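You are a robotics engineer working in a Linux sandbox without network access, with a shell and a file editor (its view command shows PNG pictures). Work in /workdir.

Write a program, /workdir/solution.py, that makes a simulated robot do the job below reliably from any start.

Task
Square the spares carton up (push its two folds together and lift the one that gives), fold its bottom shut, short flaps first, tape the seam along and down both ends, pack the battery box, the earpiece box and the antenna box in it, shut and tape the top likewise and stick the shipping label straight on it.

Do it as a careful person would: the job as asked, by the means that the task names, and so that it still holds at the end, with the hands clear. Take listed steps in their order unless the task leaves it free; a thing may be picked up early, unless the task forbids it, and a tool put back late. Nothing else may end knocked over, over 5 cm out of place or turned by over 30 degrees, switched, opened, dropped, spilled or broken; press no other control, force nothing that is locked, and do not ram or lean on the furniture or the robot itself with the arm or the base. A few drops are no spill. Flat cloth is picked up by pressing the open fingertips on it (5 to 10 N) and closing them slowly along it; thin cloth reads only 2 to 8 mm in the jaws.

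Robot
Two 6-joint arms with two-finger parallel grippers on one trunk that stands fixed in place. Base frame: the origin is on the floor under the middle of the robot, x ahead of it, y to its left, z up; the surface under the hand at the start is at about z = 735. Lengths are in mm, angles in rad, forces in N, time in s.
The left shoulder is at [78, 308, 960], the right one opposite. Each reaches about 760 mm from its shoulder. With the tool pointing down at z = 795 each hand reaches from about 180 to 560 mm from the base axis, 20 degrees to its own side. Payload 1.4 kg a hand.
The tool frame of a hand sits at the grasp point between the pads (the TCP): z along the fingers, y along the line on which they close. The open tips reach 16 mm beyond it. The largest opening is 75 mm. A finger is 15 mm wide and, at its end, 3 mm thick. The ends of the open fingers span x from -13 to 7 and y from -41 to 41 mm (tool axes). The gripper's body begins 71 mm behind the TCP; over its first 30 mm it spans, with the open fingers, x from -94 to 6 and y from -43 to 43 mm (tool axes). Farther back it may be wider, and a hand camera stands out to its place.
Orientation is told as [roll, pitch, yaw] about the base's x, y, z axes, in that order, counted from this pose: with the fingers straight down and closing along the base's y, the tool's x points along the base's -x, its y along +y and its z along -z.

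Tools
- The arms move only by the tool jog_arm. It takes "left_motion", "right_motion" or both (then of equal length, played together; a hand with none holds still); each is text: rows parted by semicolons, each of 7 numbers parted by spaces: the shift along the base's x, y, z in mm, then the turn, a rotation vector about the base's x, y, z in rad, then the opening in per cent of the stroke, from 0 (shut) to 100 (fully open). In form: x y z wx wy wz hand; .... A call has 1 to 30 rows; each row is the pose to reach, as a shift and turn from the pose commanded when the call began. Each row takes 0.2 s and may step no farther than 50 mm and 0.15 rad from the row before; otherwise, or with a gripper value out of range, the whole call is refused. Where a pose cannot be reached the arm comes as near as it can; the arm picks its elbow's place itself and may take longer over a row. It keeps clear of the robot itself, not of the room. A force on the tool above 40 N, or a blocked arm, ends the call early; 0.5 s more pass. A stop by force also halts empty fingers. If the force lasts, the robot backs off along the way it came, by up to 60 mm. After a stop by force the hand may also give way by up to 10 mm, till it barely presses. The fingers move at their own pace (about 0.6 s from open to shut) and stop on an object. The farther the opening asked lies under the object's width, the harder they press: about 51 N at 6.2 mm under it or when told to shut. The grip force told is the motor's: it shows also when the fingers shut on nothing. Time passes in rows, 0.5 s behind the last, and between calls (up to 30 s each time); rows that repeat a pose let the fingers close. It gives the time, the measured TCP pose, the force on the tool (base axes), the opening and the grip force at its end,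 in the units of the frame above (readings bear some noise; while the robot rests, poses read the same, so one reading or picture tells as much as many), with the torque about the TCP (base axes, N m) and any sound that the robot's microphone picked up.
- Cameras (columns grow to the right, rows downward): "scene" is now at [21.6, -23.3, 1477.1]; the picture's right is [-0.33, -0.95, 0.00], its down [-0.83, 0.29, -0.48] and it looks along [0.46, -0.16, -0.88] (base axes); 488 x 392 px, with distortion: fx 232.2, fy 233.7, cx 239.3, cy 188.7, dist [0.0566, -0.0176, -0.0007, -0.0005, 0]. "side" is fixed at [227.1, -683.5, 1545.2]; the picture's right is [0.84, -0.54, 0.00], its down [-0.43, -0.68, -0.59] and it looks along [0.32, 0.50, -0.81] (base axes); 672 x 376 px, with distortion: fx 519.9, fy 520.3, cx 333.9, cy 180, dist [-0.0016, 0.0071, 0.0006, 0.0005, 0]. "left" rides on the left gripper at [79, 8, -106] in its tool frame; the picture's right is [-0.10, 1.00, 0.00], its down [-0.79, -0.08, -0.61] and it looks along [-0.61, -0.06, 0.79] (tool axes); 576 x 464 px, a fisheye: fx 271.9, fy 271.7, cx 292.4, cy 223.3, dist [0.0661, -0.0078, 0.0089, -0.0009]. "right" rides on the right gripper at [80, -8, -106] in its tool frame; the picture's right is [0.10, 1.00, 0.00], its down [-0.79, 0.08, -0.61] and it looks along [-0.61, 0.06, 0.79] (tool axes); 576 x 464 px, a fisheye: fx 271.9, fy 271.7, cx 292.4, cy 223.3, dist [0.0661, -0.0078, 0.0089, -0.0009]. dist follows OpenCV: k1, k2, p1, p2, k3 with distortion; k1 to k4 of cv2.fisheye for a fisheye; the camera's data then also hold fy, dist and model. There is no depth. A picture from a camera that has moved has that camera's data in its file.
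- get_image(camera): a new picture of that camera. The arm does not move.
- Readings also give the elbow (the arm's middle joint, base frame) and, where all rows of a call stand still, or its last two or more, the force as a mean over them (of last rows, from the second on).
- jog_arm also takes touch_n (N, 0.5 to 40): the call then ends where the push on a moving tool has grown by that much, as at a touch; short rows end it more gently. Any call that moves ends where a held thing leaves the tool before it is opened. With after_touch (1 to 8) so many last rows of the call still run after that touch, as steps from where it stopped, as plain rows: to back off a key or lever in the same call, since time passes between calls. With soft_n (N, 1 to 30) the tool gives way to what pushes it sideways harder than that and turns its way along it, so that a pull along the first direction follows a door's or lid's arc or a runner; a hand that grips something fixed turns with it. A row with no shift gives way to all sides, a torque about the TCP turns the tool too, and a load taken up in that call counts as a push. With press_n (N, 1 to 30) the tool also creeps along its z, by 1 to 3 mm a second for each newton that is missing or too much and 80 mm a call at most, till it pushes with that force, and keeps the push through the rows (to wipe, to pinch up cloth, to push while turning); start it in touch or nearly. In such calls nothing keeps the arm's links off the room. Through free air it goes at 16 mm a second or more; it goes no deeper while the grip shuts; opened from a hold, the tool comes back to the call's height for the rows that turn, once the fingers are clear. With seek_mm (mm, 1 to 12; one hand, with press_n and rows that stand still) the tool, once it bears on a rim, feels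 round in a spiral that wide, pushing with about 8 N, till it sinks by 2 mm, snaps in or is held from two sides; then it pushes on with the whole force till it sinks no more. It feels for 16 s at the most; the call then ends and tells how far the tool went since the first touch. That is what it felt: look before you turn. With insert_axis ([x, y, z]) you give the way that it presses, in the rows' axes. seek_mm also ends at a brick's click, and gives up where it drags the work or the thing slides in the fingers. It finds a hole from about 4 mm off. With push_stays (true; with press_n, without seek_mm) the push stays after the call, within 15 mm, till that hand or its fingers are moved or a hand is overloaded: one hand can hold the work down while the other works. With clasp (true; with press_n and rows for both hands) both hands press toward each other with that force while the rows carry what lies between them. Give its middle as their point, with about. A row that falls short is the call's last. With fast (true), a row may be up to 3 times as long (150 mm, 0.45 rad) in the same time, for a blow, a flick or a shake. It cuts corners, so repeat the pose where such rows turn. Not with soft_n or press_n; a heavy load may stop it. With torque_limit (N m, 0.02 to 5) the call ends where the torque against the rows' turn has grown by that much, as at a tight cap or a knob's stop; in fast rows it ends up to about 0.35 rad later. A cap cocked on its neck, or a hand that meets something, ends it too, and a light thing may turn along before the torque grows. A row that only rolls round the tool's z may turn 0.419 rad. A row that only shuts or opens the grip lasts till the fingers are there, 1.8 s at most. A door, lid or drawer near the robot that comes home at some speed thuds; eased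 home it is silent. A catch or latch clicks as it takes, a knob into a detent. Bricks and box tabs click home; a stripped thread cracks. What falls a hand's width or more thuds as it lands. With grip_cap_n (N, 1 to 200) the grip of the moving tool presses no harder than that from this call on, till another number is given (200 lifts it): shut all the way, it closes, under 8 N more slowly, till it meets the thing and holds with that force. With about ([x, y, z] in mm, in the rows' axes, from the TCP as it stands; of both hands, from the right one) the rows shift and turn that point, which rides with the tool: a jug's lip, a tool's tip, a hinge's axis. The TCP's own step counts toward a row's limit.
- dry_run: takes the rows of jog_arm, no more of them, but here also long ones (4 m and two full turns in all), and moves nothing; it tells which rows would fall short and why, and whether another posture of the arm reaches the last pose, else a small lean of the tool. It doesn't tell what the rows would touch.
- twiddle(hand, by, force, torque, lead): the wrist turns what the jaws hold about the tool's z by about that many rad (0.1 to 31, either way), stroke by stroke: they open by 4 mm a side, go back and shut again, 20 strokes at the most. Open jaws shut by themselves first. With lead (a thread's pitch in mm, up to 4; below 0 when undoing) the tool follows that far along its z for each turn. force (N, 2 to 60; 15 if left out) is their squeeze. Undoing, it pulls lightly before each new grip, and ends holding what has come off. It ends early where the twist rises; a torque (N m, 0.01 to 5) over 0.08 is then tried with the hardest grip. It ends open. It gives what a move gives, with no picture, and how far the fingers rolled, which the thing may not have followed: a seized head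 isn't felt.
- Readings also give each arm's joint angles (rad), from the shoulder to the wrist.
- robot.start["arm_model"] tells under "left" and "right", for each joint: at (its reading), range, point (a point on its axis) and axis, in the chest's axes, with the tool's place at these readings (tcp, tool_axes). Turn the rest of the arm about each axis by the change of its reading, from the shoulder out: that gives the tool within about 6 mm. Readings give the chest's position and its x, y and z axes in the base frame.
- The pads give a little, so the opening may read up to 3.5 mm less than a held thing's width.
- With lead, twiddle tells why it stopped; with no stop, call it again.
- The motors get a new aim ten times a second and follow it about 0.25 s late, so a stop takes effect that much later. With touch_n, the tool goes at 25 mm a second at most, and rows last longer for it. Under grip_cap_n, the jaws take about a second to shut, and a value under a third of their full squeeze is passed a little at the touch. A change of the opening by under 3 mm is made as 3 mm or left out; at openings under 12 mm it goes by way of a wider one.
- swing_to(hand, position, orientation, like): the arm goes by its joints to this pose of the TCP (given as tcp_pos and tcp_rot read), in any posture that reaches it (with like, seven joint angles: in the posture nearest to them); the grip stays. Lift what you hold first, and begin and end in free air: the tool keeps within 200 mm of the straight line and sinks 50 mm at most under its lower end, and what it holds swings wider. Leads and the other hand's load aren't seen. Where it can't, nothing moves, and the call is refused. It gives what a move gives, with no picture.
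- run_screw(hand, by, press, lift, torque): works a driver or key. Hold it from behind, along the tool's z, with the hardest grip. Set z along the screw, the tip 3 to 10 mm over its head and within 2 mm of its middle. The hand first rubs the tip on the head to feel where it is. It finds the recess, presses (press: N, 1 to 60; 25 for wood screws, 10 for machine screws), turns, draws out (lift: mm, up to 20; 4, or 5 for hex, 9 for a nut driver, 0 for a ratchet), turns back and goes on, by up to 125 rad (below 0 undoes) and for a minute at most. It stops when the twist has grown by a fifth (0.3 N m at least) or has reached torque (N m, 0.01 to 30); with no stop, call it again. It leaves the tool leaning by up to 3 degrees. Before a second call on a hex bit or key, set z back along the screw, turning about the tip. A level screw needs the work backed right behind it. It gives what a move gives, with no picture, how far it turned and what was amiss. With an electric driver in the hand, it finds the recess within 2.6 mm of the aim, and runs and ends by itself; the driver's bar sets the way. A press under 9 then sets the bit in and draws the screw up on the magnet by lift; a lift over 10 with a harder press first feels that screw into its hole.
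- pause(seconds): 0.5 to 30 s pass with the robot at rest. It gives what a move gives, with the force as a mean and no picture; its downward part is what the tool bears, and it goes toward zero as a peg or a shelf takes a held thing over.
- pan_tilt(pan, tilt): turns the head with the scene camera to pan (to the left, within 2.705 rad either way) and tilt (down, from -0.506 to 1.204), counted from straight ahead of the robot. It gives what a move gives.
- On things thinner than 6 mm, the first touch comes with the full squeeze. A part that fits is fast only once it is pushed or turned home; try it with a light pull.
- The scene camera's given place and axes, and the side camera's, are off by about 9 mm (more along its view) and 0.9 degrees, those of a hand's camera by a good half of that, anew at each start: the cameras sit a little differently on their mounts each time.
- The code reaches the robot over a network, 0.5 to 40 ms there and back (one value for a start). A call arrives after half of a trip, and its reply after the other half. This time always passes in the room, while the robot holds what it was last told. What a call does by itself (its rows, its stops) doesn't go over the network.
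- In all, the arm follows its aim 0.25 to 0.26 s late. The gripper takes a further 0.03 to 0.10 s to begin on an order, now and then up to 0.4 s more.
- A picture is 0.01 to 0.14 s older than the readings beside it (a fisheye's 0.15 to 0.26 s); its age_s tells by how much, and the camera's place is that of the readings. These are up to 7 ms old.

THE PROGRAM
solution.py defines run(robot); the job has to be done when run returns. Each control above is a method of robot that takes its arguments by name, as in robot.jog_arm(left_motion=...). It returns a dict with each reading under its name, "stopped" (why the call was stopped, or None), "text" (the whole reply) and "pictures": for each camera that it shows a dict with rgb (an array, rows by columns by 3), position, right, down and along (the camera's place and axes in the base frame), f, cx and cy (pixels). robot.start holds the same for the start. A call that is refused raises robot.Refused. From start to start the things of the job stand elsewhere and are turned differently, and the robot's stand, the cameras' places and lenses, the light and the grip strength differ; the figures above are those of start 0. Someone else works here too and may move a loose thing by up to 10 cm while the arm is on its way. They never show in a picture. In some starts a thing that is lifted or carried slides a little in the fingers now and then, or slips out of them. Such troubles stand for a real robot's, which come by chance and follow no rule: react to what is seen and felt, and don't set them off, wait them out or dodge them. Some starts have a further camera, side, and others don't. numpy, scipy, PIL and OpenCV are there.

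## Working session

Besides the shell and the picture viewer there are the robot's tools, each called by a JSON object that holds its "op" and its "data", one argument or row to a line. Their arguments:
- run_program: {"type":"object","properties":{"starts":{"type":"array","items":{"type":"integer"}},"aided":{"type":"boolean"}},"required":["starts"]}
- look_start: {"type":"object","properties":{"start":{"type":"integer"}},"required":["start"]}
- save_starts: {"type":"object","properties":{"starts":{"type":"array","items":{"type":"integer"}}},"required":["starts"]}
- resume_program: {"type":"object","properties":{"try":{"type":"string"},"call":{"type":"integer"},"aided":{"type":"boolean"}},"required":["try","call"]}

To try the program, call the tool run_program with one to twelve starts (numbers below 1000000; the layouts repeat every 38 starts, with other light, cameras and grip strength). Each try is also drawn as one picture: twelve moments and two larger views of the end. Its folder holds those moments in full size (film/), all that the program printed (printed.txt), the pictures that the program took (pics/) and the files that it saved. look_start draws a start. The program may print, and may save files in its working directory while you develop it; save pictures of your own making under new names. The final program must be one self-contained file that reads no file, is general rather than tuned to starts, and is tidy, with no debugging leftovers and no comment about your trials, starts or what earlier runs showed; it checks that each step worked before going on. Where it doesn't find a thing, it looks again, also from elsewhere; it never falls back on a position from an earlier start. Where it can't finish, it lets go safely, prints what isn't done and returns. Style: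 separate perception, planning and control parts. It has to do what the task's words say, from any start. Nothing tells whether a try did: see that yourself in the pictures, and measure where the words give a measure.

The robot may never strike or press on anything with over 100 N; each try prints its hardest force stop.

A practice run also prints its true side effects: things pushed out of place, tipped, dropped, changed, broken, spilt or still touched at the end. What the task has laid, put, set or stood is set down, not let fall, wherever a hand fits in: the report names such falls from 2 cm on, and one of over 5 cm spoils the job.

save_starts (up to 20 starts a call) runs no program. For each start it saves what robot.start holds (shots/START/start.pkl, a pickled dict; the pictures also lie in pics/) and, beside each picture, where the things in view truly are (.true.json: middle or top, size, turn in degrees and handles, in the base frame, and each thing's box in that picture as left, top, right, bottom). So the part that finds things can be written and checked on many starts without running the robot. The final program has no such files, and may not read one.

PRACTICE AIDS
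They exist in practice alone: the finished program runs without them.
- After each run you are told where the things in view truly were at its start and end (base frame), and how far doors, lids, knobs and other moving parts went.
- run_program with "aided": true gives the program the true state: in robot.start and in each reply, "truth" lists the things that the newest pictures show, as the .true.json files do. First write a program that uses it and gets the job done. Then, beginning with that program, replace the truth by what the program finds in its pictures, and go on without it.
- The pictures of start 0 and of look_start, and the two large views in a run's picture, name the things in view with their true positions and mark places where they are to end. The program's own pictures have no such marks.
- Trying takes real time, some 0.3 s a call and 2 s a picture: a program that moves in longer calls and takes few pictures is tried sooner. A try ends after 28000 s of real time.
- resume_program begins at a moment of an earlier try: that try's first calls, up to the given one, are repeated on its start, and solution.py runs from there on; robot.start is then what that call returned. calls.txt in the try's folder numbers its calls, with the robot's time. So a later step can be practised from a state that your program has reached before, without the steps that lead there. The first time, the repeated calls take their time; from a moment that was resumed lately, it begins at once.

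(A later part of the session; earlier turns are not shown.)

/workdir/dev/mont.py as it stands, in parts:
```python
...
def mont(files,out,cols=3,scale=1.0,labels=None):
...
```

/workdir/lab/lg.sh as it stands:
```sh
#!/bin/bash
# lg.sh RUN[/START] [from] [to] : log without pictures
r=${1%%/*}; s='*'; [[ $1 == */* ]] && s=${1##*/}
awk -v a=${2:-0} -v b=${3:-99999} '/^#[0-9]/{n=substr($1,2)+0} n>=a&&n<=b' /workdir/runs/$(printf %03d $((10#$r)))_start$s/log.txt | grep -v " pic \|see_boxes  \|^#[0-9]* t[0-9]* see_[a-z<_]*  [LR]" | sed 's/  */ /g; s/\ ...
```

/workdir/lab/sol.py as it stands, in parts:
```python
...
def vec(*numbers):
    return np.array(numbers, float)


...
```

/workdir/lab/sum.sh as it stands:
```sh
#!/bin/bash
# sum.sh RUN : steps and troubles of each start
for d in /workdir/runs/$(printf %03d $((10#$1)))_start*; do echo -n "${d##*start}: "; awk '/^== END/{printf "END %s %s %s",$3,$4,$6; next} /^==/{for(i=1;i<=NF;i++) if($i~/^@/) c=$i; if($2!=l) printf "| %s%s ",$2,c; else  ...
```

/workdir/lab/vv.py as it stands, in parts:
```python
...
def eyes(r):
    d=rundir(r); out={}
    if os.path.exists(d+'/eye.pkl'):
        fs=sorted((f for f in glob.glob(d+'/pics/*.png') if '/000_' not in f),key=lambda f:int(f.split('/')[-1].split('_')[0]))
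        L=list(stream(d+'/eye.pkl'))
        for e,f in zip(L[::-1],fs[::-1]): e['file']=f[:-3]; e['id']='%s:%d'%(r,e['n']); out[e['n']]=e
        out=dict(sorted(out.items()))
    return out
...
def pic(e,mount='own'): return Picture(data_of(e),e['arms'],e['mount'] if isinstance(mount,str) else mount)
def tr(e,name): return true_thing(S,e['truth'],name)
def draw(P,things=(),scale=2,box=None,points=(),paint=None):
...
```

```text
truly, at the start (base frame, mm): spares carton middle [432.0, -117.0, 737.0], turned -75.0 degrees; battery box middle [319.0, 130.0, 749.0], turned -111.0 degrees; spares carton inside top [389.0, -129.0, 823.0], turned -75.0 degrees; earpiece box middle [474.0, 83.0, 751.0], turned -88.0 degrees; antenna box middle [442.0, 235.0, 748.0], turned -121.0 degrees; shipping label middle [645.0, 165.0, 810.0], turned -118.0 degrees; spares carton left bottom flap middle [336.0, -107.0, 744.0], turned to 0.0 degrees (shut 90.0, open 0.0); spares carton front bottom flap middle [342.0, -142.0, 737.0], turned to 0.0 degrees (shut 90.0, open 0.0); spares carton left wall middle [423.0, -83.0, 744.0], turned to 2.0 degrees (shut 90.0, open 0.0); spares carton back bottom flap middle [386.0, -306.0, 747.0], turned to 0.0 degrees (shut 90.0, open 0.0); spares carton left top flap middle [510.0, -60.0, 744.0], turned to 0.0 degrees (shut 90.0, open 0.0); spares carton back wall middle [477.0, -281.0, 747.0], turned to 178.0 degrees (shut 90.0, open 0.0); spares carton front top flap middle [523.0, -92.0, 737.0], turned to 0.0 degrees (shut 90.0, open 0.0); spares carton back top flap middle [567.0, -256.0, 747.0], turned to 0.0 degrees (shut 90.0, open 0.0)
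truly, at the end (base frame, mm): spares carton middle [606.0, -201.0, 787.0], turned -56.0 degrees; battery box middle [491.0, -286.0, 755.0], turned -57.0 degrees; spares carton inside top [534.0, -249.0, 743.0], turned -56.0 degrees; earpiece box middle [586.0, -222.0, 756.0], turned -54.0 degrees; antenna box middle [540.0, -251.0, 755.0], turned 124.0 degrees; shipping label middle [594.0, -214.0, 840.0], turned -143.0 degrees; red tape gun middle [423.0, -583.0, 765.0], turned 45.0 degrees
truly, parts that move: spares carton left bottom flap turns from 90 (shut) to 0 (open) degrees: 0 at the start, -1.5 to 145.6 on the way, 89.7 at the end; spares carton front bottom flap turns from 90 (shut) to 0 (open) degrees: 0 at the start, -0.3 to 90.3 on the way, 90 at the end; spares carton left wall turns from 90 (shut) to 0 (open) degrees: 2 at the start, 2 to 135 on the way, 90.7 at the end; spares carton back bottom flap turns from 90 (shut) to 0 (open) degrees: 0 at the start, -12 to 90.3 on the way, 90 at the end; spares carton left top flap turns from 90 (shut) to 0 (open) degrees: 0 at the start, 0 to 148.5 on the way, 90.1 at the end; spares carton back wall turns from 90 (shut) to 0 (open) degrees: 178 at the start, 45 to 178 on the way, 89.3 at the end; spares carton front top flap turns from 90 (shut) to 0 (open) degrees: 0 at the start, -3.4 to 90.3 on the way, 90.3 at the end; spares carton back top flap turns from 90 (shut) to 0 (open) degrees: 0 at the start, -2.8 to 90.3 on the way, 90.2 at the end
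#565 Trouble: the feeder was not found.
#583 Trouble: the feeder was not found.
#601 Trouble: the feeder was not found.

start 29: the program ran to its end; ended at 1080 s after 529 calls; force stops 0; side effects: none; picture: runs/103_start29/film.png
truly, at the start (base frame, mm): spares carton middle [474.0, -96.0, 737.0], turned -81.0 degrees; battery box middle [420.0, 120.0, 749.0], turned 82.0 degrees; spares carton inside top [430.0, -103.0, 823.0], turned -81.0 degrees; earpiece box middle [531.0, 117.0, 751.0], turned 64.0 degrees; antenna box middle [405.0, 250.0, 748.0], turned 76.0 degrees; shipping label middle [672.0, 184.0, 810.0], turned -61.0 degrees; spares carton left bottom flap middle [380.0, -75.0, 744.0], turned to 0.0 degrees (shut 90.0, open 0.0); spares carton front bottom flap middle [382.0, -110.0, 737.0], turned to 0.0 degrees (shut 90.0, open 0.0); spares carton left wall middle [469.0, -61.0, 744.0], turned to 2.0 degrees (shut 90.0, open 0.0); spares carton back bottom flap middle [408.0, -278.0, 747.0], turned to 0.0 degrees (shut 90.0, open 0.0); spares carton right bottom flap middle [417.0, -312.0, 740.0], turned to -0.0 degrees (shut 90.0, open 0.0); spares carton back wall middle [501.0, -263.0, 747.0], turned to 178.0 degrees (shut 90.0, open 0.0); spares carton left top flap middle [558.0, -47.0, 744.0], turned to 0.0 degrees (shut 90.0, open 0.0); spares carton front top flap middle [567.0, -81.0, 737.0], turned to 0.0 degrees (shut 90.0, open 0.0); spares carton right wall middle [506.0, -298.0, 740.0], turned to 2.0 degrees (shut 90.0, open 0.0); spares carton back top flap middle [593.0, -249.0, 747.0], turned to 0.0 degrees (shut 90.0, open 0.0)
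truly, at the end (base frame, mm): spares carton middle [544.0, -82.0, 787.0], turned -43.0 degrees; battery box middle [450.0, -194.0, 755.0], turned 137.0 degrees; spares carton inside top [485.0, -146.0, 743.0], turned -43.0 degrees; earpiece box middle [528.0, -107.0, 756.0], turned -39.0 degrees; antenna box middle [478.0, -140.0, 755.0], turned -41.0 degrees; shipping label middle [512.0, -107.0, 840.0], turned -134.0 degrees; red tape gun middle [529.0, -479.0, 764.0], turned 12.0 degrees; spares carton back wall middle [423.0, -207.0, 787.0], turned to 88.8 degrees (shut 90.0, open 0.0); spares carton back top flap middle [453.0, -175.0, 838.0], turned to 90.2 degrees (shut 90.0, open 0.0)
truly, parts that move: spares carton left bottom flap turns from 90 (shut) to 0 (open) degrees: 0 at the start, -0.4 to 153.1 on the way, 89.7 at the end; spares carton front bottom flap turns from 90 (shut) to 0 (open) degrees: 0 at the start, -0.7 to 90.3 on the way, 90 at the end; spares carton left wall turns from 90 (shut) to 0 (open) degrees: 2 at the start, 2 to 135 on the way, 91.2 at the end; spares carton back bottom flap turns from 90 (shut) to 0 (open) degrees: 0 at the start, -11.1 to 90.4 on the way, 90 at the end; spares carton right bottom flap turns from 90 (shut) to 0 (open) degrees: -0 at the start, -0 to 148.4 on the way, 89.7 at the end; spares carton back wall turns from 90 (shut) to 0 (open) degrees: 178 at the start, 45 to 178 on the way, 88.8 at the end; spares carton left top flap turns from 90 (shut) to 0 (open) degrees: 0 at the start, 0 to 139.6 on the way, 90 at the end; spares carton front top flap turns from 90 (shut) to 0 (open) degrees: 0 at the start, -2.9 to 90.3 on the way, 90.3 at the end

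start 30: the program ran to its end; ended at 1078 s after 536 calls; force stops 0; side effects: none; picture: runs/103_start30/film.png
truly, at the start (base frame, mm): spares carton middle [378.0, -159.0, 737.0], turned -68.0 degrees; battery box middle [296.0, 178.0, 749.0], turned -69.0 degrees; spares carton inside top [336.0, -175.0, 823.0], turned -68.0 degrees; earpiece box middle [503.0, 56.0, 751.0], turned -156.0 degrees; antenna box middle [541.0, 182.0, 748.0], turned -9.0 degrees; shipping label middle [608.0, 64.0, 810.0], turned -103.0 degrees; spares carton left bottom flap middle [281.0, -159.0, 744.0], turned to 0.0 degrees (shut 90.0, open 0.0); spares carton left wall middle [365.0, -126.0, 744.0], turned to 2.0 degrees (shut 90.0, open 0.0); spares carton front bottom flap middle [291.0, -193.0, 737.0], turned to 0.0 degrees (shut 90.0, open 0.0); spares carton left top flap middle [448.0, -93.0, 744.0], turned to 0.0 degrees (shut 90.0, open 0.0); spares carton front top flap middle [465.0, -124.0, 737.0], turned to 0.0 degrees (shut 90.0, open 0.0); spares carton back bottom flap middle [353.0, -351.0, 747.0], turned to 0.0 degrees (shut 90.0, open 0.0); spares carton back wall middle [440.0, -317.0, 747.0], turned to 178.0 degrees (shut 90.0, open 0.0); spares carton right bottom flap middle [370.0, -382.0, 740.0], turned to -0.0 degrees (shut 90.0, open 0.0); spares carton right wall middle [453.0, -350.0, 740.0], turned to 2.0 degrees (shut 90.0, open 0.0); spares carton back top flap middle [528.0, -282.0, 747.0], turned to 0.0 degrees (shut 90.0, open 0.0)
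truly, at the end (base frame, mm): spares carton middle [546.0, -105.0, 787.0], turned -42.0 degrees; battery box middle [457.0, -220.0, 755.0], turned -42.0 degrees; spares carton inside top [487.0, -169.0, 743.0], turned -42.0 degrees; earpiece box middle [547.0, -143.0, 757.0], turned 138.0 degrees; antenna box middle [485.0, -172.0, 755.0], turned -39.0 degrees; shipping label middle [519.0, -139.0, 840.0], turned -133.0 degrees; red tape gun middle [534.0, -523.0, 764.0], turned 28.0 degrees; spares carton back wall middle [432.0, -236.0, 787.0], turned to 91.4 degrees (shut 90.0, open 0.0); spares carton back top flap middle [461.0, -204.0, 838.0], turned to 90.2 degrees (shut 90.0, open 0.0); spares carton right top flap middle [546.0, -224.0, 834.0], turned to 90.0 degrees (shut 90.0, open 0.0)
truly, parts that move: spares carton left bottom flap turns from 90 (shut) to 0 (open) degrees: 0 at the start, 0 to 150.9 on the way, 89.7 at the end; spares carton left wall turns from 90 (shut) to 0 (open) degrees: 2 at the start, 2 to 135 on the way, 88.6 at the end; spares carton front bottom flap turns from 90 (shut) to 0 (open) degrees: 0 at the start, -0.1 to 90.3 on the way, 90 at the end; spares carton left top flap turns from 90 (shut) to 0 (open) degrees: 0 at the start, 0 to 148.9 on the way, 90.4 at the end; spares carton front top flap turns from 90 (shut) to 0 (open) degrees: 0 at the start, -2.4 to 90.3 on the way, 90.3 at the end; spares carton back bottom flap turns from 90 (shut) to 0 (open) degrees: 0 at the start, -8.1 to 90.3 on the way, 90 at the end; spares carton back wall turns from 90 (shut) to 0 (open) degrees: 178 at the start, 45 to 178 on the way, 91.4 at the end; spares carton right bottom flap turns from 90 (shut) to 0 (open) degrees: -0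 at the start, -0 to 148.4 on the way, 89.7 at the end

start 31: the program ran to its end; ended at 2085 s after 1149 calls; force stops 0; side effects: none; picture: runs/103_start31/film.png
truly, at the start (base frame, mm): spares carton middle [511.0, -139.0, 737.0], turned -90.0 degrees; battery box middle [592.0, 181.0, 749.0], turned 49.0 degrees; spares carton inside top [466.0, -138.0, 823.0], turned -90.0 degrees; earpiece box middle [577.0, 54.0, 751.0], turned -124.0 degrees; antenna box middle [447.0, 90.0, 748.0], turned 91.0 degrees; shipping label middle [727.0, 145.0, 810.0], turned -81.0 degrees; spares carton front bottom flap middle [417.0, -138.0, 737.0], turned to 0.0 degrees (shut 90.0, open 0.0); spares carton left bottom flap middle [421.0, -103.0, 744.0], turned to 0.0 degrees (shut 90.0, open 0.0); spares carton back bottom flap middle [416.0, -308.0, 747.0], turned to 0.0 degrees (shut 90.0, open 0.0); spares carton left wall middle [511.0, -103.0, 744.0], turned to 2.0 degrees (shut 90.0, open 0.0); spares carton back wall middle [510.0, -308.0, 747.0], turned to 178.0 degrees (shut 90.0, open 0.0); spares carton front top flap middle [605.0, -139.0, 737.0], turned to 0.0 degrees (shut 90.0, open 0.0); spares carton left top flap middle [601.0, -104.0, 744.0], turned to 0.0 degrees (shut 90.0, open 0.0); spares carton back top flap middle [604.0, -309.0, 747.0], turned to 0.0 degrees (shut 90.0, open 0.0)
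truly, at the end (base frame, mm): spares carton middle [547.0, -92.0, 787.0], turned -41.0 degrees; battery box middle [460.0, -209.0, 755.0], turned -41.0 degrees; spares carton inside top [490.0, -158.0, 743.0], turned -41.0 degrees; earpiece box middle [545.0, -129.0, 757.0], turned 143.0 degrees; antenna box middle [486.0, -159.0, 755.0], turned 141.0 degrees; shipping label middle [522.0, -128.0, 840.0], turned -130.0 degrees; spares carton back wall middle [435.0, -225.0, 787.0], turned to 90.8 degrees (shut 90.0, open 0.0); spares carton back top flap middle [463.0, -192.0, 838.0], turned to 90.3 degrees (shut 90.0, open 0.0)
truly, parts that move: spares carton front bottom flap turns from 90 (shut) to 0 (open) degrees: 0 at the start, -0.3 to 90.3 on the way, 90 at the end; spares carton left bottom flap turns from 90 (shut) to 0 (open) degrees: 0 at the start, -0.5 to 145.8 on the way, 89.7 at the end; spares carton back bottom flap turns from 90 (shut) to 0 (open) degrees: 0 at the start, -10.2 to 90.3 on the way, 90 at the end; spares carton left wall turns from 90 (shut) to 0 (open) degrees: 2 at the start, 2 to 135 on the way, 89.2 at the end; spares carton back wall turns from 90 (shut) to 0 (open) degrees: 178 at the start, 45 to 178 on the way, 90.8 at the end; spares carton front top flap turns from 90 (shut) to 0 (open) degrees: 0 at the start, -2.1 to 90.4 on the way, 90.3 at the end; spares carton left top flap turns from 90 (shut) to 0 (open) degrees: 0 at the start, 0 to 150.5 on the way, 91.3 at the end; spares carton back top flap turns from 90 (shut) to 0 (open) degrees: 0 at the start, -2.5 to 90.4 on the way, 90.3 at the end
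#96 Trouble: the earpiece box is not between the fingers.

start 32: the program ran to its end; ended at 1055 s after 547 calls; force stops 0; side effects: none; picture: runs/103_start32/film.png
truly, at the start (base frame, mm): spares carton middle [455.0, -82.0, 737.0], turned -75.0 degrees; battery box middle [412.0, 124.0, 749.0], turned -50.0 degrees; spares carton inside top [411.0, -93.0, 823.0], turned -75.0 degrees; earpiece box middle [558.0, 122.0, 751.0], turned 125.0 degrees; antenna box middle [470.0, 230.0, 748.0], turned 18.0 degrees; shipping label middle [674.0, 203.0, 810.0], turned -104.0 degrees; spares carton left bottom flap middle [359.0, -71.0, 744.0], turned to 0.0 degrees (shut 90.0, open 0.0); spares carton front bottom flap middle [364.0, -106.0, 737.0], turned to 0.0 degrees (shut 90.0, open 0.0); spares carton left wall middle [446.0, -48.0, 744.0], turned to 2.0 degrees (shut 90.0, open 0.0); spares carton back bottom flap middle [406.0, -270.0, 747.0], turned to 0.0 degrees (shut 90.0, open 0.0); spares carton left top flap middle [533.0, -26.0, 744.0], turned to 0.0 degrees (shut 90.0, open 0.0); spares carton right bottom flap middle [419.0, -303.0, 740.0], turned to -0.0 degrees (shut 90.0, open 0.0); spares carton back wall middle [497.0, -247.0, 747.0], turned to 178.0 degrees (shut 90.0, open 0.0); spares carton front top flap middle [545.0, -59.0, 737.0], turned to 0.0 degrees (shut 90.0, open 0.0); spares carton right wall middle [506.0, -281.0, 740.0], turned to 2.0 degrees (shut 90.0, open 0.0); spares carton back top flap middle [588.0, -223.0, 747.0], turned to 0.0 degrees (shut 90.0, open 0.0)
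truly, at the end (base frame, mm): spares carton middle [548.0, -96.0, 787.0], turned -44.0 degrees; battery box middle [452.0, -205.0, 755.0], turned -44.0 degrees; spares carton inside top [488.0, -159.0, 743.0], turned -44.0 degrees; earpiece box middle [543.0, -128.0, 757.0], turned 136.0 degrees; antenna box middle [488.0, -157.0, 755.0], turned -41.0 degrees; shipping label middle [516.0, -129.0, 840.0], turned -134.0 degrees; red tape gun middle [596.0, -481.0, 764.0], turned 11.0 degrees; spares carton back wall middle [423.0, -217.0, 787.0], turned to 87.9 degrees (shut 90.0, open 0.0); spares carton back top flap middle [453.0, -186.0, 838.0], turned to 90.2 degrees (shut 90.0, open 0.0); spares carton right top flap middle [544.0, -210.0, 834.0], turned to 90.0 degrees (shut 90.0, open 0.0)
truly, parts that move: spares carton left bottom flap turns from 90 (shut) to 0 (open) degrees: 0 at the start, -0.3 to 148.4 on the way, 89.7 at the end; spares carton front bottom flap turns from 90 (shut) to 0 (open) degrees: 0 at the start, -0.5 to 90.3 on the way, 90 at the end; spares carton left wall turns from 90 (shut) to 0 (open) degrees: 2 at the start, 2 to 135 on the way, 92.1 at the end; spares carton back bottom flap turns from 90 (shut) to 0 (open) degrees: 0 at the start, -9.7 to 90.3 on the way, 90 at the end; spares carton left top flap turns from 90 (shut) to 0 (open) degrees: 0 at the start, 0 to 147.2 on the way, 90 at the end; spares carton right bottom flap turns from 90 (shut) to 0 (open) degrees: -0 at the start, -0 to 145.1 on the way, 89.7 at the end; spares carton back wall turns from 90 (shut) to 0 (open) degrees: 178 at the start, 45 to 178 on the way, 87.9 at the end; spares carton front top flap turns from 90 (shut) to 0 (open) degrees: 0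 at the start, -2.6 to 90.3 on the way, 90.3 at the end
#368 Trouble: the antenna box is not between the fingers.

start 33: the program ran to its end; ended at 1191 s after 618 calls; force stops 0; side effects: none; picture: runs/103_start33/film.png
truly, at the start (base frame, mm): spares carton middle [500.0, -245.0, 737.0], turned -90.0 degrees; battery box middle [371.0, 110.0, 749.0], turned 52.0 degrees; spares carton inside top [455.0, -245.0, 823.0], turned -90.0 degrees; earpiece box middle [551.0, -76.0, 751.0], turned 65.0 degrees; antenna box middle [493.0, 76.0, 748.0], turned 120.0 degrees; shipping label middle [650.0, 0.0, 810.0], turned -90.0 degrees; spares carton left bottom flap middle [410.0, -210.0, 744.0], turned to 0.0 degrees (shut 90.0, open 0.0); spares carton front bottom flap middle [406.0, -245.0, 737.0], turned to 0.0 degrees (shut 90.0, open 0.0); spares carton left wall middle [500.0, -210.0, 744.0], turned to 2.0 degrees (shut 90.0, open 0.0); spares carton back bottom flap middle [406.0, -415.0, 747.0], turned to 0.0 degrees (shut 90.0, open 0.0); spares carton back wall middle [500.0, -415.0, 747.0], turned to 178.0 degrees (shut 90.0, open 0.0); spares carton left top flap middle [590.0, -210.0, 744.0], turned to 0.0 degrees (shut 90.0, open 0.0); spares carton front top flap middle [594.0, -245.0, 737.0], turned to 0.0 degrees (shut 90.0, open 0.0); spares carton back top flap middle [594.0, -415.0, 747.0], turned to 0.0 degrees (shut 90.0, open 0.0)
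truly, at the end (base frame, mm): spares carton middle [536.0, -118.0, 787.0], turned -43.0 degrees; battery box middle [448.0, -235.0, 755.0], turned 137.0 degrees; spares carton inside top [477.0, -182.0, 743.0], turned -43.0 degrees; earpiece box middle [521.0, -148.0, 757.0], turned 145.0 degrees; antenna box middle [472.0, -188.0, 755.0], turned 141.0 degrees; shipping label middle [514.0, -154.0, 840.0], turned -132.0 degrees; red tape gun middle [511.0, -664.0, 764.0], turned 11.0 degrees; spares carton back wall middle [422.0, -250.0, 787.0], turned to 92.3 degrees (shut 90.0, open 0.0); spares carton back top flap middle [452.0, -218.0, 838.0], turned to 90.2 degrees (shut 90.0, open 0.0); spares carton right top flap middle [536.0, -239.0, 833.0], turned to 91.3 degrees (shut 90.0, open 0.0); spares carton right wall middle [568.0, -267.0, 787.0], turned to 87.7 degrees (shut 90.0, open 0.0); spares carton back bottom flap middle [452.0, -218.0, 737.0], turned to 90.0 degrees (shut 90.0, open 0.0)
truly, parts that move: spares carton left bottom flap turns from 90 (shut) to 0 (open) degrees: 0 at the start, -0.6 to 146.9 on the way, 89.7 at the end; spares carton front bottom flap turns from 90 (shut) to 0 (open) degrees: 0 at the start, -0.6 to 90.3 on the way, 90 at the end; spares carton left wall turns from 90 (shut) to 0 (open) degrees: 2 at the start, 2 to 135 on the way, 87.7 at the end; spares carton back bottom flap turns from 90 (shut) to 0 (open) degrees: 0 at the start, -10.9 to 90.3 on the way, 90 at the end; spares carton back wall turns from 90 (shut) to 0 (open) degrees: 178 at the start, 45 to 178 on the way, 92.3 at the end; spares carton left top flap turns from 90 (shut) to 0 (open) degrees: 0 at the start, 0 to 147.2 on the way, 90 at the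 end; spares carton front top flap turns from 90 (shut) to 0 (open) degrees: 0 at the start, -2.2 to 90.3 on the way, 90.3 at the end; spares carton back top flap turns from 90 (shut) to 0 (open) degrees: 0 at the start, -4.1 to 90.3 on the way, 90.2 at the end

start 34: the program ran to its end; ended at 378 s after 199 calls; force stops 0; side effects: none; picture: runs/103_start34/film.png
truly, at the start (base frame, mm): spares carton middle [447.0, -221.0, 737.0], turned -91.0 degrees; battery box middle [378.0, 4.0, 749.0], turned 106.0 degrees; spares carton inside top [402.0, -220.0, 823.0], turned -91.0 degrees; earpiece box middle [489.0, 42.0, 751.0], turned 53.0 degrees; antenna box middle [380.0, 157.0, 748.0], turned 142.0 degrees; shipping label middle [611.0, 47.0, 810.0], turned -66.0 degrees; spares carton front bottom flap middle [353.0, -218.0, 737.0], turned to 0.0 degrees (shut 90.0, open 0.0); spares carton left bottom flap middle [358.0, -183.0, 744.0], turned to 0.0 degrees (shut 90.0, open 0.0); spares carton left wall middle [448.0, -186.0, 744.0], turned to 2.0 degrees (shut 90.0, open 0.0); spares carton back bottom flap middle [349.0, -388.0, 747.0], turned to 0.0 degrees (shut 90.0, open 0.0); spares carton back wall middle [443.0, -391.0, 747.0], turned to 178.0 degrees (shut 90.0, open 0.0); spares carton right bottom flap middle [352.0, -423.0, 740.0], turned to -0.0 degrees (shut 90.0, open 0.0); spares carton left top flap middle [538.0, -188.0, 744.0], turned to 0.0 degrees (shut 90.0, open 0.0); spares carton front top flap middle [541.0, -223.0, 737.0], turned to 0.0 degrees (shut 90.0, open 0.0); spares carton right wall middle [442.0, -426.0, 740.0], turned to 2.0 degrees (shut 90.0, open 0.0); spares carton back top flap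 middle [536.0, -393.0, 747.0], turned to 0.0 degrees (shut 90.0, open 0.0)
truly, at the end (base frame, mm): spares carton middle [443.0, -95.0, 737.0], turned -102.0 degrees; battery box middle [344.0, 119.0, 749.0], turned 135.0 degrees; spares carton inside top [400.0, -85.0, 823.0], turned -102.0 degrees; earpiece box middle [542.0, 145.0, 751.0], turned 82.0 degrees; antenna box middle [420.0, 166.0, 748.0], turned 141.0 degrees; shipping label middle [611.0, 47.0, 810.0], turned -66.0 degrees; red tape gun middle [453.0, -617.0, 764.0], turned 37.0 degrees; spares carton right bottom flap middle [315.0, -265.0, 782.0], turned to -0.0 degrees (shut 90.0, open 0.0); spares carton right wall middle [403.0, -284.0, 782.0], turned to 32.2 degrees (shut 90.0, open 0.0); spares carton back wall middle [413.0, -235.0, 831.0], turned to 147.8 degrees (shut 90.0, open 0.0); spares carton back bottom flap middle [322.0, -216.0, 831.0], turned to 0.1 degrees (shut 90.0, open 0.0); spares carton right top flap middle [491.0, -302.0, 782.0], turned to -0.0 degrees (shut 90.0, open 0.0); spares carton back top flap middle [505.0, -255.0, 831.0], turned to 0.0 degrees (shut 90.0, open 0.0)
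truly, parts that move: spares carton front bottom flap turns from 90 (shut) to 0 (open) degrees: 0 at the start, 0 to 1 on the way, 0.9 at the end; spares carton left bottom flap turns from 90 (shut) to 0 (open) degrees: 0 at the start, 0 to 0 on the way, 0 at the end; spares carton left wall turns from 90 (shut) to 0 (open) degrees: 2 at the start, 2 to 119.6 on the way, 32.2 at the end; spares carton back bottom flap turns from 90 (shut) to 0 (open) degrees: 0 at the start, 0 to 0.1 on the way, 0.1 at the end; spares carton back wall turns from 90 (shut) to 0 (open) degrees: 178 at the start, 60.5 to 178 on the way, 147.8 at the end; spares carton right bottom flap turns from 90 (shut) to 0 (open) degrees: -0 at the start, -0 to -0 on the way, -0 at the end; spares carton left top flap turns from 90 (shut) to 0 (open) degrees: 0 at the start, -0.2 to 0.1 on the way, 0.1 at the end; spares carton front top flap turns from 90 (shut) to 0 (open) degrees: 0 at the start, 0 to 1.1 on the way, 0.9 at the end
#196 Trouble: the hands have no room to square the carton up.
#197 Trouble: the hands have no room to square the carton up.
#198 Trouble: the hands have no room to square the carton up.

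start 35: the program ran to its end; ended at 1233 s after 584 calls; force stops 0; side effects: none; picture: runs/103_start35/film.png
truly, at the start (base frame, mm): spares carton middle [360.0, -89.0, 737.0], turned -82.0 degrees; battery box middle [339.0, 114.0, 749.0], turned 107.0 degrees; spares carton inside top [316.0, -95.0, 823.0], turned -82.0 degrees; earpiece box middle [393.0, 228.0, 751.0], turned 94.0 degrees; antenna box middle [500.0, 185.0, 748.0], turned 65.0 degrees; shipping label middle [641.0, 160.0, 810.0], turned -106.0 degrees; spares carton left bottom flap middle [266.0, -67.0, 744.0], turned to 0.0 degrees (shut 90.0, open 0.0); spares carton left wall middle [355.0, -54.0, 744.0], turned to 2.0 degrees (shut 90.0, open 0.0); spares carton front bottom flap middle [267.0, -102.0, 737.0], turned to 0.0 degrees (shut 90.0, open 0.0); spares carton back bottom flap middle [291.0, -270.0, 747.0], turned to 0.0 degrees (shut 90.0, open 0.0); spares carton back wall middle [384.0, -257.0, 747.0], turned to 178.0 degrees (shut 90.0, open 0.0); spares carton left top flap middle [444.0, -42.0, 744.0], turned to 0.0 degrees (shut 90.0, open 0.0); spares carton front top flap middle [453.0, -76.0, 737.0], turned to 0.0 degrees (shut 90.0, open 0.0); spares carton back top flap middle [477.0, -244.0, 747.0], turned to 0.0 degrees (shut 90.0, open 0.0); label feeder middle [666.0, 153.0, 772.0], turned -106.0 degrees
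truly, at the end (base frame, mm): spares carton middle [542.0, -93.0, 787.0], turned -43.0 degrees; battery box middle [451.0, -208.0, 755.0], turned 137.0 degrees; spares carton inside top [482.0, -156.0, 743.0], turned -43.0 degrees; earpiece box middle [532.0, -122.0, 757.0], turned 136.0 degrees; antenna box middle [497.0, -170.0, 755.0], turned -44.0 degrees; shipping label middle [514.0, -120.0, 840.0], turned -133.0 degrees; red tape gun middle [439.0, -503.0, 764.0], turned 11.0 degrees; spares carton back wall middle [422.0, -219.0, 787.0], turned to 89.7 degrees (shut 90.0, open 0.0); spares carton back top flap middle [452.0, -188.0, 838.0], turned to 90.2 degrees (shut 90.0, open 0.0); spares carton right top flap middle [540.0, -210.0, 834.0], turned to 90.0 degrees (shut 90.0, open 0.0)
truly, parts that move: spares carton left bottom flap turns from 90 (shut) to 0 (open) degrees: 0 at the start, 0 to 151.4 on the way, 89.7 at the end; spares carton left wall turns from 90 (shut) to 0 (open) degrees: 2 at the start, 2 to 135 on the way, 90.3 at the end; spares carton front bottom flap turns from 90 (shut) to 0 (open) degrees: 0 at the start, -0.3 to 90.3 on the way, 90 at the end; spares carton back bottom flap turns from 90 (shut) to 0 (open) degrees: 0 at the start, -10.3 to 90.4 on the way, 90 at the end; spares carton back wall turns from 90 (shut) to 0 (open) degrees: 178 at the start, 45 to 178 on the way, 89.7 at the end; spares carton left top flap turns from 90 (shut) to 0 (open) degrees: 0 at the start, -1.2 to 150.5 on the way, 91.2 at the end; spares carton front top flap turns from 90 (shut) to 0 (open) degrees: 0 at the start, -2.4 to 90.3 on the way, 90.3 at the end; spares carton back top flap turns from 90 (shut) to 0 (open) degrees: 0 at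 the start, -2 to 90.3 on the way, 90.2 at the end
#414 Trouble: the back flap does not give.

start 36: the program ran to its end; ended at 1067 s after 539 calls; force stops 0; side effects: none; picture: runs/103_start36/film.png
truly, at the start (base frame, mm): spares carton middle [421.0, -185.0, 737.0], turned -78.0 degrees; battery box middle [314.0, 139.0, 749.0], turned -75.0 degrees; spares carton inside top [378.0, -194.0, 823.0], turned -78.0 degrees; earpiece box middle [420.0, 17.0, 751.0], turned -120.0 degrees; antenna box middle [461.0, 172.0, 748.0], turned 36.0 degrees; shipping label middle [598.0, 159.0, 810.0], turned -95.0 degrees; spares carton left bottom flap middle [326.0, -170.0, 744.0], turned to 0.0 degrees (shut 90.0, open 0.0); spares carton front bottom flap middle [330.0, -205.0, 737.0], turned to 0.0 degrees (shut 90.0, open 0.0); spares carton left wall middle [414.0, -151.0, 744.0], turned to 2.0 degrees (shut 90.0, open 0.0); spares carton back bottom flap middle [365.0, -371.0, 747.0], turned to 0.0 degrees (shut 90.0, open 0.0); spares carton back wall middle [457.0, -351.0, 747.0], turned to 178.0 degrees (shut 90.0, open 0.0); spares carton right bottom flap middle [376.0, -404.0, 740.0], turned to -0.0 degrees (shut 90.0, open 0.0); spares carton left top flap middle [502.0, -132.0, 744.0], turned to 0.0 degrees (shut 90.0, open 0.0); spares carton front top flap middle [513.0, -165.0, 737.0], turned to 0.0 degrees (shut 90.0, open 0.0); spares carton right wall middle [464.0, -386.0, 740.0], turned to 2.0 degrees (shut 90.0, open 0.0); spares carton back top flap middle [549.0, -332.0, 747.0], turned to 0.0 degrees (shut 90.0, open 0.0)
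truly, at the end (base frame, mm): spares carton middle [503.0, -118.0, 787.0], turned -44.0 degrees; battery box middle [413.0, -234.0, 755.0], turned -44.0 degrees; spares carton inside top [443.0, -181.0, 743.0], turned -44.0 degrees; earpiece box middle [491.0, -150.0, 757.0], turned -36.0 degrees; antenna box middle [448.0, -188.0, 755.0], turned -43.0 degrees; shipping label middle [477.0, -153.0, 840.0], turned -134.0 degrees; red tape gun middle [485.0, -538.0, 764.0], turned -1.0 degrees; spares carton back wall middle [387.0, -248.0, 787.0], turned to 92.0 degrees (shut 90.0, open 0.0); spares carton back top flap middle [417.0, -217.0, 838.0], turned to 90.2 degrees (shut 90.0, open 0.0); spares carton right top flap middle [501.0, -238.0, 834.0], turned to 90.0 degrees (shut 90.0, open 0.0); spares carton right wall middle [533.0, -267.0, 787.0], turned to 88.0 degrees (shut 90.0, open 0.0); spares carton back bottom flap middle [417.0, -217.0, 737.0], turned to 90.0 degrees (shut 90.0, open 0.0); spares carton right bottom flap middle [501.0, -238.0, 740.0], turned to 89.7 degrees (shut 90.0, open 0.0); label feeder middle [623.0, 157.0, 772.0], turned -95.0 degrees
truly, parts that move: spares carton left bottom flap turns from 90 (shut) to 0 (open) degrees: 0 at the start, 0 to 145.9 on the way, 89.7 at the end; spares carton front bottom flap turns from 90 (shut) to 0 (open) degrees: 0 at the start, -0.1 to 90.3 on the way, 90 at the end; spares carton left wall turns from 90 (shut) to 0 (open) degrees: 2 at the start, 2 to 135 on the way, 88 at the end; spares carton back bottom flap turns from 90 (shut) to 0 (open) degrees: 0 at the start, -9.6 to 90.3 on the way, 90 at the end; spares carton back wall turns from 90 (shut) to 0 (open) degrees: 178 at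 the start, 45 to 178 on the way, 92 at the end; spares carton right bottom flap turns from 90 (shut) to 0 (open) degrees: -0 at the start, -0 to 146.1 on the way, 89.7 at the end; spares carton left top flap turns from 90 (shut) to 0 (open) degrees: 0 at the start, 0 to 147.1 on the way, 90 at the end; spares carton front top flap turns from 90 (shut) to 0 (open) degrees: 0 at the start, -2 to 90.3 on the way, 90.3 at the end
```

```bash
cd /workdir && lab/sum.sh 103 | sed -E 's/( @[0-9]+)+ \|/ |/g' | cut -c1-330; grep -h "INSIDE" runs/103_start24/log.txt; W=170 lab/lg.sh 103/26 150 159; echo; W=170 lab/lg.sh 103/34 160 197
```

```text
13: | 1@66 | 2@77 @87 @98 @109 [the earpiece box is not between the fingers.] | 3@186 | 4@195 | 5@252 | 6@312 | 7@355 | 8@429 | 9@504 | 10@565 | 11@589 @599 END @601 t1196 real1366
24: | 1@66 | 2@77 | 3@165 | 4@174 | 5@223 | 6@282 | 7@325 [INSIDE WRONG antenna box True [-246.4   15.2  -88. ] (10, 0)] | 8@399 | 9@458 | 10@520 | 11@544 @554 END @556 t1073 real1235
26: | 1@66 | 2@77 @87 @98 @109 @124 @155 [the hands have no room to square the carton up.] @158 [the hands have no room to square the carton up.] @159 [the hands have no room to square the carton up.] END @160 t275 real365
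28: | 1@66 | 2@77 | 3@136 | 4@145 | 5@204 | 6@264 | 7@307 | 8@381 | 9@447 | 10@507 @520 @534 @548 [the feeder was not found.] @565 [the feeder was not found.] @583 [the feeder was not found.] END @601 t1212 real1386
29: | 1@66 | 2@77 | 3@131 | 4@140 | 5@198 | 6@258 | 7@301 | 8@375 | 9@433 | 10@492 | 11@516 @526 END @528 t1077 real1251
30: | 1@66 | 2@77 | 3@136 | 4@145 | 5@194 | 6@255 | 7@298 | 8@372 | 9@439 | 10@499 | 11@523 @533 END @535 t1075 real1260
31: | 1@66 | 2@77 @87 [the earpiece box is not between the fingers.] | 3@172 | 4@181 | 5@231 | 6@886 | 7@929 | 8@1003 | 9@1053 | 10@1112 | 11@1136 @1146 END @1148 t2082 real2631
32: | 1@66 | 2@77 | 3@147 | 4@156 | 5@205 | 6@263 | 7@306 @326 @361 [the antenna box is not between the fingers.] | 8@390 | 9@441 | 10@501 | 11@525 @534 @544 END @546 t1052 real1198
33: | 1@66 | 2@77 | 3@183 | 4@192 | 5@241 | 6@302 | 7@345 | 8@453 | 9@519 | 10@581 | 11@605 @615 END @617 t1188 real1357
34: | 1@66 | 2@77 @94 @105 @116 @127 @142 @173 @193 [the hands have no room to square the carton up.] @196 [the hands have no room to square the carton up.] @197 [the hands have no room to square the carton up.] END @198 t374 real439
35: | 1@66 | 2@77 | 3@136 | 4@145 | 5@195 | 6@254 | 7@297 | 8@371 @381 @389 @400 @408 [the back flap does not give.] | 9@489 | 10@547 | 11@571 @581 END @583 t1230 real1382
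36: | 1@66 | 2@77 | 3@147 | 4@156 | 5@205 | 6@267 | 7@310 | 8@384 | 9@442 | 10@502 | 11@526 @536 END @538 t1064 real1241
   INSIDE battery box True [  4.3 -51.1 -81. ] (2, 3)
   INSIDE earpiece box False [-121.8  171.8  -85. ] (33, 0)
!! INSIDE WRONG antenna box True [-246.4   15.2  -88. ] (10, 0)
   INSIDE battery box True [  7.6 -61.7 -81. ] (-1, 3)
   INSIDE earpiece box True [ 13.  54. -79.] (5, 4)
   INSIDE antenna box False [-243.2   13.3  -88. ] (10, 0)
#150 t234 overfold pause 
#151 t238 overfold L[443 44 943] F[4 -1 -1] | 444 -197 -93.0 <118.8
#152 t240 overfold R[422 -223 851] F[1 -2 5] | 445 -194 -93.0 <135.0
#153 t265 overfold pause 
#154 t270 overfold R[411 -379 888] F[-1 0 0] | 445 -194 -93.0 <94.0
#155 t271 overfold R[409 -409 938] F[-1 1 -1] 
== 2 square the carton up @155 t271 cpu38 real358
 SEE carton 451 -137 -93.2 <75.2 | true 445 -194 -93.0 <94.0
!! Trouble: the hands have no room to square the carton up.
== 2 square the carton up @158 t275 cpu39 real361
 SEE carton 451 -137 -93.2 <75.2 | true 445 -194 -93.0 <94.0
!! Trouble: the hands have no room to square the carton up.
== 2 square the carton up @159 t275 cpu39 real362

#160 t224 raise_wall L[399 -83 759] F[2 14 6] R[370 -480 812] F[0 -13 -1] | 420 -199 -96.0 <2.0
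#161 t225 raise_wall L[399 -81 759] F[4 7 5] R[375 -477 837] F[-2 -7 0] | 422 -197 -95.0 <2.0
#162 t226 raise_wall L[399 -80 758] F[-5 9 5] R[378 -470 866] F[3 -8 0] | 423 -195 -95.0 <2.0
#163 t227 raise_wall L[399 -80 758] F[1 6 5] R[387 -461 893] F[-1 -9 2] | 426 -192 -94.0 <2.0
#164 t229 raise_wall L[400 -78 758] F[1 5 4] R[405 -451 914] F[4 -15 5] | 432 -187 -91.0 <2.0
#165 t230 raise_wall L[400 -78 758] F[1 6 6] R[439 -430 945] F[1 -17 8] | tilt 28 w [2.0]
#166 t232 overfold L[398 -70 755] F[-2 8 4] 
#167 t235 overfold R[381 -267 868] F[0 -1 -3] | 423 -197 -95.0 <118.0
#168 t256 overfold pause | 420 -199 -96.0 <119.6
#169 t260 overfold L[404 41 956] F[-1 0 0] | 423 -161 -97.0 <101.8
#170 t261 overfold R[383 -227 853] F[-1 0 2] | 429 -135 -99.0 <107.0
#171 t287 overfold pause | 429 -134 -99.0 <106.9
#172 t291 overfold R[379 -385 893] F[1 -1 0] | 432 -127 -99.0 <64.8
#173 t292 overfold R[376 -415 943] F[-2 2 -1] 
== 2 square the carton up @173 t292 cpu43 real374
 SEE carton 430 -126 -99.8 <66.6 | true 432 -127 -99.0 <64.8
#177 t299 raise_wall L[434 17 822] F[4 -1 1] 
#178 t301 raise_wall R[375 -315 961] F[5 -2 0] 
#180 t303 raise_wall L[428 15 755] F[-3 3 4] R[378 -311 901] F[3 -2 3] | 438 -111 -99.0 <56.5
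#181 t304 raise_wall L[425 -9 756] F[4 -1 0] R[380 -281 901] F[2 -2 1] | 436 -134 -98.0 <54.9
#182 t305 raise_wall L[426 -7 754] F[-2 0 6] R[379 -288 899] F[0 0 0] | 436 -135 -98.0 <54.8
#183 t306 raise_wall L[425 -7 754] F[2 0 6] R[380 -287 899] F[0 -1 1] | 436 -135 -98.0 <54.6
#184 t307 raise_wall L[424 -9 756] F[0 -1 0] R[376 -291 900] F[0 0 -2] 
#185 t308 raise_wall L[424 -9 755] F[0 1 1] R[385 -248 908] F[-1 0 0] 
#186 t310 overfold L[424 -1 752] F[1 0 1] 
#187 t312 overfold R[394 -180 882] F[-1 0 3] | 436 -134 -98.0 <45.8
#188 t333 overfold pause | 436 -135 -98.0 <45.8
#189 t337 overfold L[445 120 952] F[-5 -2 -2] | 436 -134 -98.0 <45.8
#190 t339 overfold R[395 -146 851] F[-4 -1 0] | 443 -95 -102.0 <32.2
#191 t364 overfold pause 
#192 t369 overfold R[377 -301 894] F[0 0 1] 
#193 t370 overfold R[370 -329 941] F[-4 2 -2] 
== 2 square the carton up @193 t370 cpu43 real433
 SEE carton 444 -94 -101.4 <30.0 | true 443 -95 -102.0 <32.2
!! Trouble: the hands have no room to square the carton up.
== 2 square the carton up @196 t374 cpu44 real436
 SEE carton 444 -94 -101.5 <30.1 | true 443 -95 -102.0 <32.2
!! Trouble: the hands have no room to square the carton up.
== 2 square the carton up @197 t374 cpu44 real437
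```

```bash
cd /workdir && export OMP_NUM_THREADS=1 PYTHONPATH=$PYTHONPATH:lab:tmp && W=170 lab/lg.sh 103/34 142 160; sed -n '/^def find_flat/,/^def has_moved/p' src/perception.py; python3 - <<'E'
from vv import *
E=eyes('103/26'); e=E[158]; t=tr(e,'carton')
E2=eyes('103/24'); n=[n for n,x in E2.items() if x['who'].startswith('look_inside')][0]; f=E2[n]
E3=eyes('103/28'); g=E3[[n for n in E3 if n>520][0]]
mont([draw(pic(e),[t],2.5,(vec(450,-170,800),100)),draw(pic(f),[f['things']['carton']],1.08),draw(pic(g),[],4,(vec(520,-220,830),62))],'/tmp/v.png',3,1,['26','24','28'])
E
```

```text
#142 t197 drag L[392 -148 808] F[1 0 -2] R[390 -434 798] F[0 1 -2] 
== 2 square the carton up @142 t197 cpu38 real280
 SEE carton 415 -205 -94.2 <0.0 | true 416 -208 -95.0 <2.0
 SEE battery box 345 119 134.5 | true 344 119 135.0
 SEE earpiece box 541 144 83.8 | true 542 145 82.0
 SEE antenna box 421 166 141.0 | true 420 166 141.0
#149 t209 raise_wall L[401 -64 822] F[-4 4 1] 
#150 t211 raise_wall R[373 -519 821] F[1 -1 2] 
#152 t213 raise_wall L[396 -64 757] F[-1 3 3] R[371 -511 755] F[-2 1 1] 
#153 t214 raise_wall L[400 -80 758] F[-4 6 0] R[370 -490 751] F[0 -2 -1] | 420 -200 -96.0 <2.0
#154 t215 raise_wall L[399 -81 759] F[2 9 4] R[370 -488 751] F[-1 -6 0] | 421 -200 -96.0 <2.0
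#155 t217 raise_wall L[399 -83 760] F[1 18 6] R[371 -485 751] F[0 -16 0] 
#156 t218 raise_wall L[399 -86 761] F[2 28 7] R[372 -483 757] F[-1 -24 -1] 
#157 t219 raise_wall L[399 -86 761] F[2 26 8] R[370 -482 762] F[0 -22 -1] 
#158 t221 raise_wall L[399 -86 761] F[2 27 7] R[370 -482 771] F[-1 -22 0] | 420 -200 -96.0 <2.0
#159 t222 raise_wall L[399 -86 761] F[1 27 7] R[369 -480 785] F[-2 -23 1] 
#160 t224 raise_wall L[399 -83 759] F[2 14 6] R[370 -480 812] F[0 -13 -1] | 420 -199 -96.0 <2.0
def find_flat(picture, guess, reach, yaws, table):
    """The flat carton. The slots between its upper flaps are dark, and lie nearer to the fold at -a."""
    brown = picture.paint('brown')
    flat, cover = picture.locate(guess, brown - 0.5, reach, yaws, table, 6.0)
    flat, shown, fitting = picture.refine(flat, brown, dict(x=10, y=10, yaw=5), (5, 3, 2, 1.5))
    if cover < 0.15 or shown < 60 or fitting < 0.5:
        return None
    x, y = flat.at(Tube.WALL)[:2]
    along, across = grid(range(40, 61, 2), np.r_[-128:-56:4, 60:132:4])

    def slots(tube):
        points = tube.world(np.c_[along, across, 0 * along + 13]).reshape(11, -1, 3)
        light = picture.sample(picture.light, points)
        return ((np.median(light, 0) - light.min(0)) * picture.shows(points).all(0)).sum()

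    return max(flat, replace(flat, x=x, y=y, yaw=wrapped(flat.yaw + 180)), key=slots)


def find_carton(picture, guess, reach, turn, table, doubts):
    """The lying or standing carton. doubts: field -> the values that it may have."""
    brown = picture.paint('brown')
    spreads = dict(x=10, y=10, yaw=5)
    if isinstance(guess, Tube):
        spreads['angle'] = 5
    else:
        spreads.update({side: 6 if 8 < getattr(guess, side) < 80 else 0.7 for side in SIDES}, skew=guess.play)
    spreads.update(dict.fromkeys(doubts, 6))
    carton = guess
    for _ in range(2):
        carton, cover = picture.locate(carton, brown - 0.5, reach, carton.yaw + np.linspace(-turn, turn, 9), table)
        for name, values in doubts.items():
            carton = max((replace(carton, **{name: v}) for v in values), key=lambda c: picture.likeness(c, brown))
        reach, turn = 16, min(turn, 6)
    carton, shown, fitting = picture.refine(carton, brown, spreads)
    return carton if cover > 0.1 and shown > 50 and fitting > 0.55 else None


def find_again(picture, carton):
    """The carton where it was, more exactly, though a hand may hide much of it."""
    carton, shown, fitting = picture.refine(carton, picture.paint('brown'), dict(x=6, y=6, yaw=3), (6, 4, 2, 1.5))
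    return carton if shown > 30 and fitting > 0.45 else None


def has_moved(picture, thing, table):
```

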